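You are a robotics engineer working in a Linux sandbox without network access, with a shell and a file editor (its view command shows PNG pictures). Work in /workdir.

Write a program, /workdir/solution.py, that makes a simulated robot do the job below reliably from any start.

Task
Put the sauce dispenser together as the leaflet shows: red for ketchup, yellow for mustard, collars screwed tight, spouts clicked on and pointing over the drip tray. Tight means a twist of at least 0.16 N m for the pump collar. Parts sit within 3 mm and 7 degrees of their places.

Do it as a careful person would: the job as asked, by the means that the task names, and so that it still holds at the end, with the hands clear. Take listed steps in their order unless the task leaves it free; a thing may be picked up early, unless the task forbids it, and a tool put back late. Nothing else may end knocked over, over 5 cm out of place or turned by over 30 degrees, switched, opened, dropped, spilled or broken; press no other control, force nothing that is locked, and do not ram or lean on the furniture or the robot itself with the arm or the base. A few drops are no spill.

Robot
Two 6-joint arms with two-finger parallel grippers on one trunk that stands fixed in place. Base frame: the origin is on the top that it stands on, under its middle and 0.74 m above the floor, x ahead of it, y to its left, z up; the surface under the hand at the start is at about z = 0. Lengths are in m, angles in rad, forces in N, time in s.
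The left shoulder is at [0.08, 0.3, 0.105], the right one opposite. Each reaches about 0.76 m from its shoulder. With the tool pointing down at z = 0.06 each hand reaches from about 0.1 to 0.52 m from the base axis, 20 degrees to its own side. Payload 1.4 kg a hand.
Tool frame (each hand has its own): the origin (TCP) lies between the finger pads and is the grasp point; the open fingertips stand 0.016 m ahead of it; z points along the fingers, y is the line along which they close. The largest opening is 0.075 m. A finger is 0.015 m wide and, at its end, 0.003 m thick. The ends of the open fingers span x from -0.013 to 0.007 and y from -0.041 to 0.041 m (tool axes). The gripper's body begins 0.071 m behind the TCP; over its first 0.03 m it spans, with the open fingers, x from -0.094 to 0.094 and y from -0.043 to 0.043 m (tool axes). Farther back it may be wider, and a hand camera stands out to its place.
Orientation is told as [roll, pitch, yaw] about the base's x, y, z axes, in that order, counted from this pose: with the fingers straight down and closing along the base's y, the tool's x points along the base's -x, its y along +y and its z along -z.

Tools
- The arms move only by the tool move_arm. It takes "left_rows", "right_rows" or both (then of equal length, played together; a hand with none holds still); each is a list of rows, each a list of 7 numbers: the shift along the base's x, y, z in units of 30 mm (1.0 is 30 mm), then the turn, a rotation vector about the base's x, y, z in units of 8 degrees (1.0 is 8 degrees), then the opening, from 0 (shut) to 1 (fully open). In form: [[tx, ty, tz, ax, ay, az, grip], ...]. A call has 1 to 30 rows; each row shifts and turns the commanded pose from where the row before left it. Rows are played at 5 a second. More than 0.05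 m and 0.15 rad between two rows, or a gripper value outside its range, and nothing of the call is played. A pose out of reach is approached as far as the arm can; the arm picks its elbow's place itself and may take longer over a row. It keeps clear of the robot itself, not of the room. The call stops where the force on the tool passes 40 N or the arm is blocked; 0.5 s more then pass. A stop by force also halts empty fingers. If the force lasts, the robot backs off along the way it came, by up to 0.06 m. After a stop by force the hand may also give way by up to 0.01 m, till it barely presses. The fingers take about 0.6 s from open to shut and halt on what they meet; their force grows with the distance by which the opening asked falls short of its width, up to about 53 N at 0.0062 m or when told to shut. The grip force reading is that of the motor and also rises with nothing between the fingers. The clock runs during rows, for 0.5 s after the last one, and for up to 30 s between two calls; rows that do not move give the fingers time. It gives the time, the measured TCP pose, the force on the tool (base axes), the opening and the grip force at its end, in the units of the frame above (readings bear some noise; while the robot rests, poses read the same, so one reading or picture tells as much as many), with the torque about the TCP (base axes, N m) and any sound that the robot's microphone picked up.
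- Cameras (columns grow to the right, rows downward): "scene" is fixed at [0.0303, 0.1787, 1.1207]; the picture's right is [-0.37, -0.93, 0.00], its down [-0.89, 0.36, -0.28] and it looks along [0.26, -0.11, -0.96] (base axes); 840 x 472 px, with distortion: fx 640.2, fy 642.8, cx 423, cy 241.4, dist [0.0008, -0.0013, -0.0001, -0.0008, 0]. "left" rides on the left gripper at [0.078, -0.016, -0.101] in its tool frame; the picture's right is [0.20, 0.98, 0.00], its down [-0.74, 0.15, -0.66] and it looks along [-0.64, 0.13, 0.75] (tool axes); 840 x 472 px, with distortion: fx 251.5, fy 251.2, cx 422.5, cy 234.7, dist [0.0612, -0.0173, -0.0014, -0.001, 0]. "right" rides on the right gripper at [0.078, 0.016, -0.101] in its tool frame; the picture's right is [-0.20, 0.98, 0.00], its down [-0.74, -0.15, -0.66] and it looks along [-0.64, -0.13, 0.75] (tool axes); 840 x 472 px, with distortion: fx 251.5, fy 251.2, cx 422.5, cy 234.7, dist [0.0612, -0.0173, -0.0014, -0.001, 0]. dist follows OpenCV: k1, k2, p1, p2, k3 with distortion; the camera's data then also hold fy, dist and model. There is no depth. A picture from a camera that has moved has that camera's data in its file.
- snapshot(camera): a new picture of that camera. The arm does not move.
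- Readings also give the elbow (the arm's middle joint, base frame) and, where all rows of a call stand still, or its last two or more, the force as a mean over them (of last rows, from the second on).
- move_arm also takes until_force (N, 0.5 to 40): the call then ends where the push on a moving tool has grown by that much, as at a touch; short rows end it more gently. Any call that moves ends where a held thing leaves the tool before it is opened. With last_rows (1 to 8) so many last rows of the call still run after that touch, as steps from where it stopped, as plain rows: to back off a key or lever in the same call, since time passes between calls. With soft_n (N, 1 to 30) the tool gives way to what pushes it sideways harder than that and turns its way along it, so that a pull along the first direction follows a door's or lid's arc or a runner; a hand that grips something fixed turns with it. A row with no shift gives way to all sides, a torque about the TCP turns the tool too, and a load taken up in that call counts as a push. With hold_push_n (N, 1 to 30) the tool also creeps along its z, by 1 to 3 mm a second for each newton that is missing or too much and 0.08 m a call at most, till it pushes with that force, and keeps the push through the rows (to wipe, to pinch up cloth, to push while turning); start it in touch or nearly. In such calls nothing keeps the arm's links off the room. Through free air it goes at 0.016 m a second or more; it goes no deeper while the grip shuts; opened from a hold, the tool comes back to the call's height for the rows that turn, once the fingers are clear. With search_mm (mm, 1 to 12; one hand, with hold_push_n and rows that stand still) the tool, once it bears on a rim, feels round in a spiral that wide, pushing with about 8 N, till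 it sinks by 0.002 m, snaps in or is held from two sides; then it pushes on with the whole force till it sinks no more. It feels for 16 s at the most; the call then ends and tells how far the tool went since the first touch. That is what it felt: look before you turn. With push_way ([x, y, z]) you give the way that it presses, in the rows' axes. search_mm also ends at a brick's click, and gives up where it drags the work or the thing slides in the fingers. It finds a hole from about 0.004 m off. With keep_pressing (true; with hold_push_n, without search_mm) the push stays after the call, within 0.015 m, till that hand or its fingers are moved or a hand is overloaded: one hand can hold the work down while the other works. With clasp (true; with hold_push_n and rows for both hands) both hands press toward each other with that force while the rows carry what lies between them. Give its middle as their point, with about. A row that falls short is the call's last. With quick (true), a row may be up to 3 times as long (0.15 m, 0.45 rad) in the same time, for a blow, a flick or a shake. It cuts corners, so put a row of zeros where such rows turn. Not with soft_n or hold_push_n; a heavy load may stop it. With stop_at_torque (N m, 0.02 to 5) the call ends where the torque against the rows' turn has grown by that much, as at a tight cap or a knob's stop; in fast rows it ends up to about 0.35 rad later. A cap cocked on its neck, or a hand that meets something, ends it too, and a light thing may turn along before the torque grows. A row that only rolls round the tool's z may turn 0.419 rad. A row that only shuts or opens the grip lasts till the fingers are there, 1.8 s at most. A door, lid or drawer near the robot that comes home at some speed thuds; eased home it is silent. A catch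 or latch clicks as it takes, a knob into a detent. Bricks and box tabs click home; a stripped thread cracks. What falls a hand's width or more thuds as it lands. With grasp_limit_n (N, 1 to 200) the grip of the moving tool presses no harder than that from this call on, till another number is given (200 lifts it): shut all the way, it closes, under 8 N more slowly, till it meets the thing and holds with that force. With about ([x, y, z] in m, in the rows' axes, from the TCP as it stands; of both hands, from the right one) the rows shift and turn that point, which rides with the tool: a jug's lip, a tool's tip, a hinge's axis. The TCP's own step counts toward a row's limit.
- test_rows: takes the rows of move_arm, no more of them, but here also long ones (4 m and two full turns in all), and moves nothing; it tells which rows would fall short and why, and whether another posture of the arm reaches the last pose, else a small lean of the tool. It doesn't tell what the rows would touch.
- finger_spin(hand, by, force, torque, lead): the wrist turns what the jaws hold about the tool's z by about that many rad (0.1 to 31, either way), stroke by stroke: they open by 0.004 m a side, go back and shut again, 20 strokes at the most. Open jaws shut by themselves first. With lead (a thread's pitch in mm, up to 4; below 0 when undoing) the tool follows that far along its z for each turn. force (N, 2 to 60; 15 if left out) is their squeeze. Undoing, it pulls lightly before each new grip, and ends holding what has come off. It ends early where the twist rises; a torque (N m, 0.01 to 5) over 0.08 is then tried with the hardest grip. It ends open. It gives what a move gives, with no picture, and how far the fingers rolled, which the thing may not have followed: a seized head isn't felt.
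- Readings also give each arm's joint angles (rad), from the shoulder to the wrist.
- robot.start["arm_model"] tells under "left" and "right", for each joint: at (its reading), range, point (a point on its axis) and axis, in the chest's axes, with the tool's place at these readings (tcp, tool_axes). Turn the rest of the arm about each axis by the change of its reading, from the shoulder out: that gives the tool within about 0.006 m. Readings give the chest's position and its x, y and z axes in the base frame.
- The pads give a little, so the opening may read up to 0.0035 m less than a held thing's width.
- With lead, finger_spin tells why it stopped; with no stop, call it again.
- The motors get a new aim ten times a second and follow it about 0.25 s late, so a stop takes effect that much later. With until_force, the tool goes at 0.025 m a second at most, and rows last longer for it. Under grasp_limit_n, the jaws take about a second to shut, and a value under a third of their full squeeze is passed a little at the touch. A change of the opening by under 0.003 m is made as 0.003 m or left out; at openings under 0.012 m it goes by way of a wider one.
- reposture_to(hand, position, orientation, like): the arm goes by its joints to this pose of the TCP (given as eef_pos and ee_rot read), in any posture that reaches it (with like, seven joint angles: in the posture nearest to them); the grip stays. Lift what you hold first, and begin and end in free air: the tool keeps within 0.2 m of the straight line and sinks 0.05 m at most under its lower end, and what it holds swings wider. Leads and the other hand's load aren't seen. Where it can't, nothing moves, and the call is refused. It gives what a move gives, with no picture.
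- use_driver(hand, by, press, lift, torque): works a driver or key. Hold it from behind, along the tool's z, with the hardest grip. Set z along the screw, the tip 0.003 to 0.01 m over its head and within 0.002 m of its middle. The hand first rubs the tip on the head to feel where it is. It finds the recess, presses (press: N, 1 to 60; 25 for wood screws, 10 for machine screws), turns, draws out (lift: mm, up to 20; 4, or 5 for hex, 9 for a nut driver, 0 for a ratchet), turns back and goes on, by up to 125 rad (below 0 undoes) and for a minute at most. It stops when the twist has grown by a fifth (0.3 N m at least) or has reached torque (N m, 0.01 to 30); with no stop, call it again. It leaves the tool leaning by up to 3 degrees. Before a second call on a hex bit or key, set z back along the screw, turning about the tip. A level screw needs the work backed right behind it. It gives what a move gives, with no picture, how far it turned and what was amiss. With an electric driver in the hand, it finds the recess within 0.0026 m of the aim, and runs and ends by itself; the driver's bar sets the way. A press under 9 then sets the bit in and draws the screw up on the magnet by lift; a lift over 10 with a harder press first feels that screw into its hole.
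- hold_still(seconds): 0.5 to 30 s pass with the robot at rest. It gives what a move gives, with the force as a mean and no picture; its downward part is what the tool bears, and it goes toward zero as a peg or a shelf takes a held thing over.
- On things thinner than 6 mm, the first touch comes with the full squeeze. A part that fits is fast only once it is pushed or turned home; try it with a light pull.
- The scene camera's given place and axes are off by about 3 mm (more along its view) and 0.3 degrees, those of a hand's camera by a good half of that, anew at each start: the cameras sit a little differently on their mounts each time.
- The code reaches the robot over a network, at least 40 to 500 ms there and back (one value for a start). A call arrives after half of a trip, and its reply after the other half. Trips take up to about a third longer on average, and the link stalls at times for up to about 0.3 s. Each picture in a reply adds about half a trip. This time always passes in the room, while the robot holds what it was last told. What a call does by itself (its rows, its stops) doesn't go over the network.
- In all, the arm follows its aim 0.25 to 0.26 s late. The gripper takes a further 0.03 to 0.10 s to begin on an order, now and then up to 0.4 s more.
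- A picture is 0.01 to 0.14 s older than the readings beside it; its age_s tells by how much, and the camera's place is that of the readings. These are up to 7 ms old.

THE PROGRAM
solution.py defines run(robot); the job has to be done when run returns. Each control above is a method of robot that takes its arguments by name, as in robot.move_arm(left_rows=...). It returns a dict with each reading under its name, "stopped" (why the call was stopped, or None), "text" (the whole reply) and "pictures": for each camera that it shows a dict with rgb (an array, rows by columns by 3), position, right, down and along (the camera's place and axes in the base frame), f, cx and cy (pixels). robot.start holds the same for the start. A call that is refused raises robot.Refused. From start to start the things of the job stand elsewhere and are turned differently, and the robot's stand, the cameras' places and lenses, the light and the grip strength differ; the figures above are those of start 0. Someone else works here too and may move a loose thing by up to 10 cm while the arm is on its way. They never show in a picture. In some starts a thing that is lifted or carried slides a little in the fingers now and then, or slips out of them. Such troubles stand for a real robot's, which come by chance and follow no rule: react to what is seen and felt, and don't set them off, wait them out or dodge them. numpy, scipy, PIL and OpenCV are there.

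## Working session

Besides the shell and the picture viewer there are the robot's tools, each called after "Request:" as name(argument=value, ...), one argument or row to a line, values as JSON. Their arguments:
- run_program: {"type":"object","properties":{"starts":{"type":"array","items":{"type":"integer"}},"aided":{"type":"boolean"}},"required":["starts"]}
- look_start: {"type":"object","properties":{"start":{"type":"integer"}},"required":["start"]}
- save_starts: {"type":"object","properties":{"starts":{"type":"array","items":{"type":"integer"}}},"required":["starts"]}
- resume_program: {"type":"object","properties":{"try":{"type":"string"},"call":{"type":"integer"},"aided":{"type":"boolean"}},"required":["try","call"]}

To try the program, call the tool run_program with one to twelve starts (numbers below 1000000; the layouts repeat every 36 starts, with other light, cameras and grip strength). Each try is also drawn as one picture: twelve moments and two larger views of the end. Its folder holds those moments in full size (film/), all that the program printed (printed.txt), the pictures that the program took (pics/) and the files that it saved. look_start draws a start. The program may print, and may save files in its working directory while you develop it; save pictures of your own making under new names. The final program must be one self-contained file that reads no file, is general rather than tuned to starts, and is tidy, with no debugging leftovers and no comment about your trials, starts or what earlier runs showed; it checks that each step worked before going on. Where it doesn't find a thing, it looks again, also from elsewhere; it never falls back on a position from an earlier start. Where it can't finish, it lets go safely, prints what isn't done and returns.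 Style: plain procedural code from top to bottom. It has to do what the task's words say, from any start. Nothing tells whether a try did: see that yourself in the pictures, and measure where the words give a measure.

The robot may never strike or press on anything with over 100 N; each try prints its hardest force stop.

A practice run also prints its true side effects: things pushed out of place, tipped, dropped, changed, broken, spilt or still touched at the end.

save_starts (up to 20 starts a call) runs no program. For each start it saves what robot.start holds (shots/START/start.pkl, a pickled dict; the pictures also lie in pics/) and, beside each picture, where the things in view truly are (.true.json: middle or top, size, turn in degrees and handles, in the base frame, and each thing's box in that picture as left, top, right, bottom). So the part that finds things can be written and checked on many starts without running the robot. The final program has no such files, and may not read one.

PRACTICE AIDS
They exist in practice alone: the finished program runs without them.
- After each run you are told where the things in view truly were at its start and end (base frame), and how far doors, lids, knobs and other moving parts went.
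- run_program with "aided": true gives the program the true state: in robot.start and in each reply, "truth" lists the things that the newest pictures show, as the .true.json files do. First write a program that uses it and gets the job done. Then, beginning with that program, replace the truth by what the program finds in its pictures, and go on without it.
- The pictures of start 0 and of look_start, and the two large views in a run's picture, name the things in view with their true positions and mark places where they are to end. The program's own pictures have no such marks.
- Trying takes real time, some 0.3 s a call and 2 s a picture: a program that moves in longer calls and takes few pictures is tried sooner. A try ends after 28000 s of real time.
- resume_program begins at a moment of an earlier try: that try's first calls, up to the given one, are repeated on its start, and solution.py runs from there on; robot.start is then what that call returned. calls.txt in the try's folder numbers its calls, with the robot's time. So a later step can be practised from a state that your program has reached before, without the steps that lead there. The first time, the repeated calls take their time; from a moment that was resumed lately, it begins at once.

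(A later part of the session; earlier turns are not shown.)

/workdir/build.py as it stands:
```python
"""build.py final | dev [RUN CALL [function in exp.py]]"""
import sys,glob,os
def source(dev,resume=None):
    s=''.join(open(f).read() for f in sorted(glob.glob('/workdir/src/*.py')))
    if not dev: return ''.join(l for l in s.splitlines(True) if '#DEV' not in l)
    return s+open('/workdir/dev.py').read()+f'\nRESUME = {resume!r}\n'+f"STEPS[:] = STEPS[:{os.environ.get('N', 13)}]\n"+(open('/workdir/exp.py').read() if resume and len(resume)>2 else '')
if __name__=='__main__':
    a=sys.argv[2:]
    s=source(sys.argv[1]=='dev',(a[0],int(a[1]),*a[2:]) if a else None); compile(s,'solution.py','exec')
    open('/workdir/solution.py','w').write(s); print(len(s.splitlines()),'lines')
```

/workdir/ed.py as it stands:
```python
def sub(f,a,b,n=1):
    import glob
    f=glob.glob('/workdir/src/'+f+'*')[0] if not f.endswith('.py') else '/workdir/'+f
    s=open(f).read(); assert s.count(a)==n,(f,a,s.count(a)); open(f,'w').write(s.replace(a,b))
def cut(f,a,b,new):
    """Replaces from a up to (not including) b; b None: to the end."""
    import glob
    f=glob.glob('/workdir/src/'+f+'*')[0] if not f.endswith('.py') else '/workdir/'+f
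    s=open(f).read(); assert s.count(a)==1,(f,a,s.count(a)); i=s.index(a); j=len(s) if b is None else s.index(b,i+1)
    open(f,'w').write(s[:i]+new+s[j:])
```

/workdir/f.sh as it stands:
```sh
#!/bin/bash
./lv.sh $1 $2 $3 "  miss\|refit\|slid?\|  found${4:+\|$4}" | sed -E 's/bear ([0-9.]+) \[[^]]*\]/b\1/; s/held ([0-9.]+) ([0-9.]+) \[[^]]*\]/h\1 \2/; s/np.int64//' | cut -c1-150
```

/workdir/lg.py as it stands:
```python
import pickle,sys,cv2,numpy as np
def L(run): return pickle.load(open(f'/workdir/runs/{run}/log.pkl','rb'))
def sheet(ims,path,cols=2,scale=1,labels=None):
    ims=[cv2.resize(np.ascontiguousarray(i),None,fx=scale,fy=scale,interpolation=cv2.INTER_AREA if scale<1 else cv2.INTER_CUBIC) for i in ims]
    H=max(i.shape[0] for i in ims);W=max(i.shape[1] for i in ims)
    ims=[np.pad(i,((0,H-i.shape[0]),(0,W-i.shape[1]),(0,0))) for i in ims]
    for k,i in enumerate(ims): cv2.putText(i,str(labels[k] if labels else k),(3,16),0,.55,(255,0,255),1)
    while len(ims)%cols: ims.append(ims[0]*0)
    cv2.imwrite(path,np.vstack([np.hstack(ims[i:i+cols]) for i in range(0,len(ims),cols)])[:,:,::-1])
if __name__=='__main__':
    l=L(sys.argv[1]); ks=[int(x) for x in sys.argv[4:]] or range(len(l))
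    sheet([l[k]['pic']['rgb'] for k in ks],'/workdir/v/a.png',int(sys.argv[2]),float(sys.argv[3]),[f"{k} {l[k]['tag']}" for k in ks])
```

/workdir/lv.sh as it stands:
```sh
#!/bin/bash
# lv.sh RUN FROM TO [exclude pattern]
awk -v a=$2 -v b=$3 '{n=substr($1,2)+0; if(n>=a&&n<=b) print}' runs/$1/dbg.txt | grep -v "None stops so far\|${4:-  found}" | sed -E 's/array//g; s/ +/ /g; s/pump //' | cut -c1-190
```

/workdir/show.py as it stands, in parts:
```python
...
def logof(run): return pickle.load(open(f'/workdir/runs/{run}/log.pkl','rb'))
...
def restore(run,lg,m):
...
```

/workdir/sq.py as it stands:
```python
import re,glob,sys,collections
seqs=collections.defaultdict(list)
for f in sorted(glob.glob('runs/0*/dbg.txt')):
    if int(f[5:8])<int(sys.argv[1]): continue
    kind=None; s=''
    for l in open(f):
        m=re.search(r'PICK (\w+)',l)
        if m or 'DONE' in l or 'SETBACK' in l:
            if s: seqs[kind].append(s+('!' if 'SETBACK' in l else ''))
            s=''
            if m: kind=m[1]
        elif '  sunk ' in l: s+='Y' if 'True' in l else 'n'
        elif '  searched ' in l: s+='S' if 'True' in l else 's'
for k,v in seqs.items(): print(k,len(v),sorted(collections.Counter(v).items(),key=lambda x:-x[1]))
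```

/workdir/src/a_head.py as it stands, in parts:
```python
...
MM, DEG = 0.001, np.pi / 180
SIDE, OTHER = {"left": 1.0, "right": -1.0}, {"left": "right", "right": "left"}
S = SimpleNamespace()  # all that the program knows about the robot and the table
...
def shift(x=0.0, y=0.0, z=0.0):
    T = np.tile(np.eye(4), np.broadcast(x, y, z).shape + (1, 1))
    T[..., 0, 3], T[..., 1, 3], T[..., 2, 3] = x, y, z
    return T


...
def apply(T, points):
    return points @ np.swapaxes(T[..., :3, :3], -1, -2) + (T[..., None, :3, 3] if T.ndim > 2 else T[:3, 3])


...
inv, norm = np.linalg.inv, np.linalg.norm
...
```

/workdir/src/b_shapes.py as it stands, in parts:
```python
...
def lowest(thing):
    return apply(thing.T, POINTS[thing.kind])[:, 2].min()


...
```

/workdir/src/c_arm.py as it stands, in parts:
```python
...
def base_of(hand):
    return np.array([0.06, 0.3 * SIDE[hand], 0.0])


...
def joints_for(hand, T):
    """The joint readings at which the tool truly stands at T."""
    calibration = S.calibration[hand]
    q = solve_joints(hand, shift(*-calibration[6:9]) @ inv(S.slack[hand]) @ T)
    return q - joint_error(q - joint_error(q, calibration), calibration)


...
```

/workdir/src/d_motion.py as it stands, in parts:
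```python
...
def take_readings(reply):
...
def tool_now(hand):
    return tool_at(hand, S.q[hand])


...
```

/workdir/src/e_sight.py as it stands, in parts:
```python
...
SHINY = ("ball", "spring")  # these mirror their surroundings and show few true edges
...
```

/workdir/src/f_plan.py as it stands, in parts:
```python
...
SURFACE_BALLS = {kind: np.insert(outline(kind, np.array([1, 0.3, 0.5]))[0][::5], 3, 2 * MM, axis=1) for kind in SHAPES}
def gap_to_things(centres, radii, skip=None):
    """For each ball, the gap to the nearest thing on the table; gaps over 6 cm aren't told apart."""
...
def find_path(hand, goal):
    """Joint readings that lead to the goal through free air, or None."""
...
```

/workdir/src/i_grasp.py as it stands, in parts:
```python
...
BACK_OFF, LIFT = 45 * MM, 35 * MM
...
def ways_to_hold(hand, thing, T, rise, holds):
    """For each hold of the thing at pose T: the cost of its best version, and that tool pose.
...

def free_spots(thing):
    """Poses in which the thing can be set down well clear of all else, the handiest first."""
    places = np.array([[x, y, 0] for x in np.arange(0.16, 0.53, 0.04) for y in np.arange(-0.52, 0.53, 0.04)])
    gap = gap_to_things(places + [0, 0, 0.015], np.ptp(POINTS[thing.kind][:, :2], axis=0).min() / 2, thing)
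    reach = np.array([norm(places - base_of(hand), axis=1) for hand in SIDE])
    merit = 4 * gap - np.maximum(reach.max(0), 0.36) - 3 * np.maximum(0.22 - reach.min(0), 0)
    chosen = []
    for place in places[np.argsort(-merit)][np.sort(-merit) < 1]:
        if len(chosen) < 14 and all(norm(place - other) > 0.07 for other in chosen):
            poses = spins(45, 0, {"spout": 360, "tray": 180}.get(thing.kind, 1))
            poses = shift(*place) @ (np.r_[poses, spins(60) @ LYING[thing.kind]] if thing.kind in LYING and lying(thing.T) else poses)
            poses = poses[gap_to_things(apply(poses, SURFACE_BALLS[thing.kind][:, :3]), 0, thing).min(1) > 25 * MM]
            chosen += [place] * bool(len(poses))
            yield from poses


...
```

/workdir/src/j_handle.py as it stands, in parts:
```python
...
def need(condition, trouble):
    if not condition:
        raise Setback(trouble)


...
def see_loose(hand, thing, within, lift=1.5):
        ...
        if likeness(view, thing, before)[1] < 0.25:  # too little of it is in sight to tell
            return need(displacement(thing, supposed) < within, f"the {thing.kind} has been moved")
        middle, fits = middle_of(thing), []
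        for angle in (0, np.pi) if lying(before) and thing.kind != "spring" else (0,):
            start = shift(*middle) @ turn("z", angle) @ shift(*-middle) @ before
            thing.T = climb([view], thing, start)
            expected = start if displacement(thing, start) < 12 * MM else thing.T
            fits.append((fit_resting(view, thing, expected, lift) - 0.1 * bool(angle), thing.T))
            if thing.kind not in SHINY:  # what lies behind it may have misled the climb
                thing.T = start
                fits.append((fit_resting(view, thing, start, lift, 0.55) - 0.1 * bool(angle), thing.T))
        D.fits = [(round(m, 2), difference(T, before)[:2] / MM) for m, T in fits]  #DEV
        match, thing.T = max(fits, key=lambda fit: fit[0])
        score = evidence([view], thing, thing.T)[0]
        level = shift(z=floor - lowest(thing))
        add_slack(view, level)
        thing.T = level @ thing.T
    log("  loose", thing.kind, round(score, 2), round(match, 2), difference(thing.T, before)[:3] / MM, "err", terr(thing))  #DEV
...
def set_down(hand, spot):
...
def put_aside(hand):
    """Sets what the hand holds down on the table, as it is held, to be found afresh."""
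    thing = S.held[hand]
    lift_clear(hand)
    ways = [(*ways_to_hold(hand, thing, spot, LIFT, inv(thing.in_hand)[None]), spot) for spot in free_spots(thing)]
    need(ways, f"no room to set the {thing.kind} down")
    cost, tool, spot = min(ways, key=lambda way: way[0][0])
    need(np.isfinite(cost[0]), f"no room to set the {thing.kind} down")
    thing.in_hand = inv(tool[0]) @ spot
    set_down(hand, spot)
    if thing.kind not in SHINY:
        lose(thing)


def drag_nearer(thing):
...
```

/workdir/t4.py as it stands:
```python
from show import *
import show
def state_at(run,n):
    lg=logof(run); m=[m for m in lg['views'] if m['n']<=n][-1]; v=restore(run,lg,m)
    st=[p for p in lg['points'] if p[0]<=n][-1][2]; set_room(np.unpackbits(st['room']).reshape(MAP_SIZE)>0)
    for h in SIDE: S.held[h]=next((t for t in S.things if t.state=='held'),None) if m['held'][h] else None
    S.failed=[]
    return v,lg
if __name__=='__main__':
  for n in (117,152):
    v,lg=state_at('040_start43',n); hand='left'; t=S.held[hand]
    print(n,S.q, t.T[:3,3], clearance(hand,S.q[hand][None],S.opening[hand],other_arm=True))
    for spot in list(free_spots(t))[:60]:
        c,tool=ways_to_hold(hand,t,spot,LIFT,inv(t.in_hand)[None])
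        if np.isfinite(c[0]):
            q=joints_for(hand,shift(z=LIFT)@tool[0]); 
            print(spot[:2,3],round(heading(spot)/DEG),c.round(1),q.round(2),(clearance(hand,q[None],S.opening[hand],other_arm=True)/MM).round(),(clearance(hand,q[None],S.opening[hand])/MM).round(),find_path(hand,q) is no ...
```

```bash
cd /workdir; cat > e.py <<'EOF'
from ed import *
sub('i','''def free_spots(thing):''','''def room_around(thing, poses):
    """For each pose of the thing, the gap to all else on the table and to the room that the arms' bases need."""
    points = apply(poses, SURFACE_BALLS[thing.kind][:, :3])
    from_bases = np.min([norm((points - base_of(hand))[..., :2], axis=-1) for hand in SIDE], axis=0) - 0.08
    return np.minimum(gap_to_things(points, 0, thing), from_bases).min(-1)


def free_spots(thing):''')
sub('i','poses = poses[gap_to_things(apply(poses, SURFACE_BALLS[thing.kind][:, :3]), 0, thing).min(1) > 25 * MM]','poses = poses[room_around(thing, poses) > 25 * MM]')
cut('j','''    ways = [(*ways_to_hold(hand, thing, spot, LIFT''','''    if thing.kind not in SHINY:
        lose''','''    ways = [(*ways_to_hold(hand, thing, spot, LIFT, inv(thing.in_hand)[None]), spot) for spot in free_spots(thing)]
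    for cost, tool, spot in sorted(ways, key=lambda way: way[0][0])[:8]:
        if np.isfinite(cost[0]) and find_path(hand, joints_for(hand, shift(z=LIFT) @ tool[0])) is not None:
            thing.in_hand = inv(tool[0]) @ spot
            break
    else:
        spot = shift(z=-lowest(thing)) @ thing.T
        need(room_around(thing, spot) > 5 * MM, f"no room to set the {thing.kind} down")
    set_down(hand, spot)
''')
EOF
python3 e.py; python3 t4.py; ./f.sh 040_start64 870 905; ./f.sh 040_start43 965 1000 | head -30; python3 sq.py 040
```

```text
117 {'left': array([ 0.172,  1.004,  0.838,  0.506, -0.58 , -0.517]), 'right': array([-1.304, -0.751,  1.752,  1.194, -0.01 , -0.004])} [0.768 0.309 0.024] [0.024]
152 {'left': array([ 0.149,  1.013,  0.788,  0.574, -0.511, -0.502]), 'right': array([-1.307, -0.748,  1.753,  1.193, -0.004, -0.003])} [0.767 0.307 0.027] [0.028]
[ 0.2  -0.08] 45 [2.3] [-0.76  0.35  1.8   1.03 -0.87 -1.63] [27.] [27.] True
[ 0.32 -0.  ] 0 [2.5] [-1.35  0.23  1.97  0.66  0.9   1.2 ] [12.] [27.] True
[ 0.4 -0.2] 90 [2.] [-0.8   0.55  1.57  0.27 -0.55 -0.56] [37.] [37.] True
[ 0.4 -0.2] 135 [2.] [-1.12  0.49  1.71  0.05  0.29  0.2 ] [35.] [35.] True
[ 0.44 -0.28] 90 [2.3] [-0.85  0.93  0.93  0.51 -0.52 -0.51] [25.] [25.] True
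[ 0.44 -0.28] 135 [3.] [-1.11  0.84  1.11  0.29  0.29  0.2 ] [28.] [28.] True
[ 0.36 -0.36] 90 [2.4] [-1.05  1.02  0.77  0.5  -0.37 -0.35] [31.] [31.] True
[880 1262s] lined 4 16 0.8 b0.68 h0.64 0.66 rel (([ 0.7, -0.8, 0.7]), 1)
[885 1267s] sunk False [195.0, 195.9, 194.3, 194.1] [ 6.271 -3.233 7.581] [ 0.203 -0.177 7.581]
[886 1267s] high b0.69 h0.63 0.65 rel (([ 0.2, -0.8, -1.1]), 2) aim [-12.928 14.816 8.119]
[896 1276s] lined 2 6 0.7 b0.71 h0.65 0.66 rel (([-1. , 0.3, 0.8]), 2)
[900 1280s] sunk True [202.6, 202.5, 195.7] [-11.555 14.054 0.403] [-11.597 14.224 0.403]
[901 1282s] lowered [ 1.417 -1.816 10.726] [2.0, -1.1, 4.4]
[901 1282s] SETBACK the spout jams
[968 1542s] turned [-0.821 -0.302 0.675 0.059 -0.009 -0.145] [1.3, 4.3, 2.4] [-0.08, 0.03, 0.0]
[968 1542s] leant [-0.802 -0.286 0.681 0.059 -0.009 -0.145] [1.3, 4.3, 2.4]
[972 1552s] aim scene True 0.7 ('spout', [0.274, 0.286, 0.178], 9.0, 0, [0.163, 0.193]) ('sauce dispenser', [0.333, 0.298, 0.052], 9.0, 0, [0.0, 0.104
[972 1552s] DONE spout red
[973 1552s] PICK spout left 3.36 tilt 27 27 at [ 0.174 -0.01 ] to [0.39 0.34 0.164] 
[977 1560s] loose spout 0.62 0.63 [-0.298 -2.593 0. ] err [ 3.6 -1.1 -0. 0.8]
[981 1564s] loose spout 0.61 0.67 [-2.503 -1.303 0. ] err [ 1. -2.3 -0. 0.5]
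[985 1568s] NOTE move_arm stopped in row 5 (left hand): the held thing left the tool; the commanded pose is now the measured one stopped in row 5 (lef
[985 1569s] SETBACK the spout slipped out of the fingers
barrel 18 [('Y', 18)]
spring 16 [('Y', 11), ('nY', 5)]
plunger 16 [('Y', 15), ('nnY', 1)]
collar 16 [('YY', 10), ('YnsY', 3), ('YnsnsY', 1), ('YnsnsnsnsY', 1), ('YnS', 1)]
spout 17 [('Y', 15), ('nY', 1), ('nnY!', 1)]
```

```bash
cd /workdir; ./f.sh 040_start64 845 880;  python3 - <<'EOF'
import subprocess
print(subprocess.run("git --version",shell=True,capture_output=True).stdout)
EOF
cat > t5.py <<'EOF'
from show import *
import sys
run,hand,a,b=sys.argv[1],sys.argv[2],int(sys.argv[3]),int(sys.argv[4])
lg=logof(run); m=[m for m in lg['views'] if m['n']<=b][-1]; v=restore(run,lg,m); S.held=dict.fromkeys(SIDE)
k=0
for c in lg['calls'][1:]:
    if not isinstance(c[2],dict): continue
    k+=1
    if a<=k<=b and 'left_ee_rot' in c[2]:
        take_readings(c[2]); print(k,c[0],len(c[1].get(hand+'_rows',[])),c[2]['time'],(tool_now(hand)[:3,3]/MM).round(1),round(np.arccos(-tool_now(hand)[2,2])/DEG),S.q[hand],c[2][hand+'_opening'],c[2][hand+'_force'])
EOF
python3 t5.py 040_start64 $(grep "PICK spout" runs/040_start64/dbg.txt | awk '{n=substr($1,2)+0; if(n<880) h=$5} END{print h}') 878 886
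```

```text
[852 1236s] lined 5 17 1.1 b0.72 h0.65 0.65 rel (([ 0.4, 0. , -0.3]), 1)
[856 1240s] sunk False [194.2, 194.0, 194.2] [ 7.698 -5.284 9.518] [-0.845 1.136 9.518]
[857 1240s] high b0.64 h0.64 0.64 rel (([-0.1, -0.4, 0.7]), 2) aim [ 0.557 -0.268 2.59 ]
[880 1262s] lined 4 16 0.8 b0.68 h0.64 0.66 rel (([ 0.7, -0.8, 0.7]), 1)
b''
878 move_arm 2 1261.2 [499.6  -2.9 200.3] 38 [-0.573  0.773  0.508  1.175 -0.23  -0.362] 0.0322 [-3.7, 1.3, -4.4]
879 move_arm 2 1262.2 [498.   -2.8 201.7] 38 [-0.574  0.777  0.493  1.188 -0.229 -0.355] 0.0322 [2.5, -2.1, 2.4]
881 move_arm 2 1263.5 [501.5  -4.6 195. ] 38 [-0.573  0.794  0.488  1.181 -0.231 -0.356] 0.0322 [-6.7, 3.2, -4.0]
882 move_arm 2 1264.5 [503.4  -6.1 195.9] 38 [-0.573  0.797  0.483  1.172 -0.231 -0.355] 0.0322 [-2.1, 0.6, 1.4]
883 move_arm 2 1265.4 [503.5  -5.8 194.3] 38 [-0.573  0.803  0.477  1.178 -0.23  -0.354] 0.0322 [-2.5, 1.9, 1.3]
884 move_arm 2 1266.4 [503.6  -6.1 194.1] 38 [-0.573  0.813  0.459  1.188 -0.229 -0.354] 0.0322 [0.7, -0.3, 6.5]
885 move_arm 1 1267.1 [503.9  -5.6 202. ] 39 [-0.571  0.802  0.454  1.186 -0.232 -0.355] 0.0322 [-5.6, 4.2, -3.4]
```

```bash
cd /workdir; cat > t3.py <<'EOF'
from show import *
import glob,os,re
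rows=[]
for d in sorted(glob.glob('runs/03[67]_*')+glob.glob('runs/040*')):
    run=os.path.basename(d); lg=logof(run); hv={m['n']:m for m in lg['views'] if m['tag']=='hover'}
    L=open(d+'/dbg.txt').read().split('\n')
    for i,l in enumerate(L):
        g=re.match(r'\[(\d+) .*?lined (\d+) (\d+) ([\d.]+)',l)
        if not g: continue
        ks=[n for n in hv if n<=int(g[1])]
        m=hv[max(ks)]; q=m['q'][m['camera']]; kind=next((t.kind for t in m['things'] if t.state=='held'),None)
        s=next((x for x in L[i+1:i+4] if ' sunk ' in x),None)
        if not s: continue
        a=re.findall(r'\[([-\d. ]+)\]',s.split('sunk')[1]); end,met=[np.array(x.split(),float) for x in a[-2:]]
        rows.append((q[2],int(g[3]),'True' in s,norm(end[:2]-met[:2]),end[2] if 'False' in s else 0,kind))
for lo,hi in ((0.3,.5),(.5,.6),(.6,.7),(.7,.85),(.85,1.1),(1.1,1.5),(1.5,3)):
    r=[x for x in rows if lo<=x[0]<hi]
    if r: print(lo,len(r),'trims',round(np.mean([x[1] for x in r]),1),'ok',round(np.mean([x[2] for x in r]),2),'drift',np.percentile([x[3] for x in r],[50,90]).round(1),'high stalls',sum(x[4]>3 for x in r))
EOF
python3 t3.py
```

```text
0.3 1 trims 16.0 ok 0.0 drift [6.8 6.8] high stalls 1
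0.5 1 trims 17.0 ok 0.0 drift [10.7 10.7] high stalls 1
0.6 7 trims 4.6 ok 1.0 drift [0.8 1.4] high stalls 0
0.7 33 trims 7.1 ok 0.73 drift [1.1 1.7] high stalls 0
0.85 34 trims 5.7 ok 0.97 drift [0.9 1.6] high stalls 0
1.1 156 trims 4.5 ok 0.75 drift [0.7 1.3] high stalls 0
1.5 163 trims 4.6 ok 0.7 drift [0.8 1.6] high stalls 0
```

```bash
cd /workdir && wc -l src/* && cat src/i_grasp.py
```

```text
    74 src/a_head.py
   174 src/b_shapes.py
   111 src/c_arm.py
   164 src/d_motion.py
   251 src/e_sight.py
   151 src/f_plan.py
   322 src/g_find.py
   130 src/h_calib.py
   210 src/i_grasp.py
   767 src/j_handle.py
   180 src/k_job.py
  2534 total


# ---------------------------------------------------------------- choosing grasps

TILTS = np.arange(-57, 91, 3) * DEG
BACK_OFF, LIFT = 45 * MM, 35 * MM


def spins(step, first=0, end=360):
    return turn("z", np.arange(first, end, step) * DEG)


def grips(places, tilts=TILTS, pad=(1, 0, 8)):
    """Tool poses with the pad on each place (a frame on the part, closing along its y), at each tilt."""
    tools = turn("y", -tilts) @ DOWN @ shift(*np.multiply(pad, -MM))
    return (np.reshape(places, (-1, 1, 4, 4)) @ tools).reshape(-1, 4, 4)


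def part(kind, width, holds, alike, seat, entry, release, capture, force=200, slop=(1.5, 0.7, 1.5, 0.5, 2, 0.01), room=30):
    """How a part is handled.

    holds: tool poses in its frame. alike: the turns that leave it as it is.
    seat, entry, release: the height of its foot when it is home, where it meets its place, and where it is let go.
    capture: how far off it may be and still go in. slop: how it may shift and turn in the grip.
    room: by how much the fingers open beyond its width, unless the place is cramped.
    """
    others = hand_balls("left", width * MM)[2 * len(FINGER_BALLS):]
    holds = holds[(distance_to(kind, apply(holds, others[:, :3])) - others[:, 3]).min(1) > 0]
    return kind, SimpleNamespace(width=width * MM, wide=min((width + room) * MM, FULL_OPENING), narrow=(width + 12) * MM,
                                 holds=holds, alike=alike, seat=seat * MM, entry=entry * MM, release=release * MM,
                                 capture=capture * MM, force=force, slop=slop)


ROUND = spins(6)
TRAY_HOLDS = grips([shift(0, -23 * MM, 19 * MM) @ spin @ shift(x * MM) for spin in spins(180) for x in (-30, -45, -60, -75)]
                   + [shift(93 * MM, 0, 19 * MM) @ spin for spin in spins(180, 90)], TILTS[TILTS > -16 * DEG])
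SPOUT_HOLDS = grips(shift(z=14 * MM) @ np.r_[spins(10, 50, 131), spins(10, 250, 291)], TILTS[TILTS > -37 * DEG])
SPOUT_HOLDS = SPOUT_HOLDS[distance_to("spout", apply(SPOUT_HOLDS, hand_balls("left", 36 * MM)[:, :3])).min(1) > 1.5 * MM]
COLLAR_HOLDS = np.r_[grips(shift(z=34 * MM)), grips(shift(z=9 * MM), np.r_[120:151:3, -150:-119:3] * DEG)]  # the latter turn it over
BALL_TURNS = (ROUND[:, None] @ shift(z=9.5 * MM) @ turn("y", -TILTS[TILTS > -37 * DEG]) @ shift(z=-9.5 * MM)).reshape(-1, 4, 4)
PARTS = dict([
    part("tray", 2, TRAY_HOLDS, spins(180), 4, 13, 5, 2.5, slop=(1.5, 0.7, 1.5, 2, 2, 0.7), room=20),
    part("barrel", 36, grips(shift(z=93 * MM)), ROUND, 29, 104, 31, 2.4),
    part("ball", 19, grips(shift(z=9.5 * MM), np.zeros(1), (1, 0, 9.5)), BALL_TURNS, 33.5, 128, 132.5, 4, force=25, room=22),
    part("spring", 26, grips(shift(z=32 * MM)), ROUND, 55, 126, 108, 1.1, slop=(2, 1, 2, 1, 1, 0.01)),
    part("plunger", 13, grips(shift(z=68 * MM)), ROUND, 95, 126, 97, 2.4),
    part("collar", 47.4, COLLAR_HOLDS, ROUND, 92, 139, 102, 2.2),
    part("spout", 34, SPOUT_HOLDS, spins(360), 163, 175, 164, 1.5, slop=(1.5, 0.7, 1.5, 0.5, 2, 2)),
])
BARREL_MOUTH = 110 * MM  # the height of the collar's foot where its bore meets the barrel
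ROD_TOP = PARTS["spout"].entry


def approach_height(kind):
    """Where a part's foot comes to before it goes down to its place; a collar has to clear the rod."""
    return (ROD_TOP if kind == "collar" else PARTS[kind].entry) + 16 * MM


def strain(hand, tools, opening, skip):
    """How awkward each tool pose is; infinite where the hand can't go."""
    q = joints_for(hand, tools)
    room, cost = joint_room(q), np.full(len(tools), np.inf)
    can = room > 0.035
    if can.any():
        gap = clearance(hand, q[can], opening, skip, at_work=True)
        reach = norm(tools[can, :2, 3] - base_of(hand)[:2], axis=1)
        awkward = 0.03 / room[can] + 0.006 / (np.maximum(gap, 0) + 0.003) + 0.3 * q[can, 4] ** 2 + 0.05 * q[can, 5] ** 2 + reach ** 2
        blind = gap_to_things(apply(tools[can], np.linspace(0.3, 0.9, 8)[:, None] * S.mount[hand][:3, 3]), 0, skip).min(1) < 0
        cost[can] = np.where(gap > -4 * MM, awkward + 4 * ramp(-gap, 0, 4 * MM) + 4 * blind, np.inf)
    return cost


def stand_offs(hand, tools, opening, skip):
    """For each tool pose, where the hand best waits before closing in (back along its fingers, or above), and the strain there."""
    back, above = tools @ shift(z=-BACK_OFF), shift(z=BACK_OFF) @ tools
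    costs = strain(hand, back, opening, skip), strain(hand, above, opening, skip) + 0.5
    return np.where((costs[0] <= costs[1])[:, None, None], back, above), np.minimum(*costs)


def stand_off(hand, tool, skip=None):
    return stand_offs(hand, tool[None], S.opening[hand], skip)[0][0]


def ways_to_hold(hand, thing, T, rise, holds):
    """For each hold of the thing at pose T: the cost of its best version, and that tool pose.

    The hand must also be able to back off, and to lift the thing by rise.
    """
    how = PARTS[thing.kind]
    tools = (T @ how.alike[:, None] @ holds).reshape(-1, 4, 4)
    cost = 0.5 * np.arccos(-tools[:, 2, 2].clip(-1, 1)) ** 2
    for failed in S.failed:
        cost += (failed.hand == hand) * (np.minimum(*[norm(tools - T, axis=(1, 2)) for T in (failed.take, failed.put)]) < 0.45)

    def strain_with(opening):
        total = strain(hand, tools, opening, thing)
        can = np.isfinite(total)
        total[can] += strain(hand, shift(z=rise) @ tools[can], how.width, thing) + stand_offs(hand, tools[can], opening, thing)[1]
        return total / 2

    wide = strain_with(how.wide)
    cost = (cost + (wide if wide.min() < 3 else np.minimum(wide, strain_with(how.narrow) + 2))).reshape(len(how.alike), -1)
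    best = cost.argmin(0), np.arange(cost.shape[1])
    off_centre = norm(holds[:, :2, 3], axis=1) ** 2 * 100 * (thing.kind == "tray")
    return cost[best] + off_centre, tools.reshape(*cost.shape, 4, 4)[best]


def opening_at(hand, thing, tool):
    how = PARTS[thing.kind]
    wide, narrow = (strain(hand, tool[None], opening, thing)[0] for opening in (how.wide, how.narrow))
    return how.narrow if wide > narrow + 2 else how.wide


def options(thing, T, rise=LIFT):
    return {hand: ways_to_hold(hand, thing, T, rise, PARTS[thing.kind].holds) for hand in SIDE}


def easiest(ways):
    return min(ways[hand][0].min() for hand in SIDE)


def options_at_place(thing, goal):
    """options() for fitting the thing. The tray goes in by a steep hold on its long wall, with its front dipped."""
    ways = options(thing, goal, approach_height(thing.kind) - PARTS[thing.kind].release)
    for hand, (cost, tools) in ways.items() if thing.kind == "tray" else []:
        edge = goal @ shift(y=POINTS["tray"][:, 1].min())
        dipped = shift(z=5 * MM) @ edge @ turn("x", 10 * DEG) @ inv(edge) @ tools
        cost += np.minimum(strain(hand, dipped, 0, thing) / 2, 4) + np.where(abs(TRAY_HOLDS[:, 1, 1]) > 0.5, 0, np.inf)
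        cost += 6 * ramp(np.arccos(-tools[:, 2, 2].clip(-1, 1)), 30 * DEG, 60 * DEG)
    return ways


def cheapest(thing, take, put, goal):
    """The best plan for one hand to take the thing and put it at the goal, from the options for each."""
    hand = min(SIDE, key=lambda hand: (take[hand][0] + put[hand][0]).min())
    costs = take[hand][0] + put[hand][0]
    k = costs.argmin()
    return SimpleNamespace(thing=thing, hand=hand, cost=costs[k], take=take[hand][1][k], put=put[hand][1][k], goal=goal)


def room_around(thing, poses):
    """For each pose of the thing, the gap to all else on the table and to the room that the arms' bases need."""
    points = apply(poses, SURFACE_BALLS[thing.kind][:, :3])
    from_bases = np.min([norm((points - base_of(hand))[..., :2], axis=-1) for hand in SIDE], axis=0) - 0.08
    return np.minimum(gap_to_things(points, 0, thing), from_bases).min(-1)


def free_spots(thing):
    """Poses in which the thing can be set down well clear of all else, the handiest first."""
    places = np.array([[x, y, 0] for x in np.arange(0.16, 0.53, 0.04) for y in np.arange(-0.52, 0.53, 0.04)])
    gap = gap_to_things(places + [0, 0, 0.015], np.ptp(POINTS[thing.kind][:, :2], axis=0).min() / 2, thing)
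    reach = np.array([norm(places - base_of(hand), axis=1) for hand in SIDE])
    merit = 4 * gap - np.maximum(reach.max(0), 0.36) - 3 * np.maximum(0.22 - reach.min(0), 0)
    chosen = []
    for place in places[np.argsort(-merit)][np.sort(-merit) < 1]:
        if len(chosen) < 14 and all(norm(place - other) > 0.07 for other in chosen):
            poses = spins(45, 0, {"spout": 360, "tray": 180}.get(thing.kind, 1))
            poses = shift(*place) @ (np.r_[poses, spins(60) @ LYING[thing.kind]] if thing.kind in LYING and lying(thing.T) else poses)
            poses = poses[room_around(thing, poses) > 25 * MM]
            chosen += [place] * bool(len(poses))
            yield from poses


def plan_detour(thing, take, put):
    """The best move to a spot on the table from which a hand can bring the thing to its place. Its cost counts both moves."""
    plans = []
    for spot in free_spots(thing):
        there = options(thing, spot)
        plans.append(cheapest(thing, take, there, spot))
        plans[-1].cost += 1 + min(cheapest(thing, there, put, None).cost, 20 + easiest(there))
    return plans


def plan_clearing(thing):
    """Moves that set aside a part which keeps the hands from the thing."""
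    plans, everything = [], S.things
    for other in loose():
        if other.kind in PARTS and 0 < norm(middle_of(other) - middle_of(thing)) < 0.28:
            S.things = [t for t in everything if t is not other]
            freed = easiest(options(thing, thing.T))
            S.things = everything
            if freed < easiest(options(thing, thing.T)) - 2:
                take = options(other, other.T)
                for spot in free_spots(other):
                    if norm(spot[:3, 3] - thing.T[:3, 3]) > 0.25:
                        plans.append(cheapest(other, take, options(other, spot), spot))
                        plans[-1].cost += 3 + freed
    return plans


def plan_toward(things, goal):
    """The best plan to bring one of the things to the goal, or on its way there."""
    ways = [(thing, options(thing, thing.T), options_at_place(thing, goal)) for thing in things]
    plans = [cheapest(*way, goal) for way in ways]
    if min(plan.cost for plan in plans) > 6:
        plans += [plan for way in ways if np.isfinite(easiest(way[1])) for plan in plan_detour(*way)]
        plans += [plan for thing, take, _ in ways if easiest(take) > 4 for plan in plan_clearing(thing)]
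    plan = min(plans, key=lambda plan: plan.cost)
    plan.direct = plan.goal is goal
    return plan


def plan_move(things, place):
    """plan_toward() the place. If no hand can put a spout on straight, it goes on turned aside, to be aimed later."""
    kind, plans = things[0].kind, []
    for aside in (0, -15, 15, -30, 30, -50, 50) if kind == "spout" else (0,):
        if all(plan.cost > 15 for plan in plans):
            plans.append(plan_toward(things, S.dispenser.T @ PLACES[place] @ shift(z=PARTS[kind].release) @ turn("z", aside * DEG)))
            plans[-1].aside = turn("z", aside * DEG)
    return min(plans, key=lambda plan: plan.cost)
```

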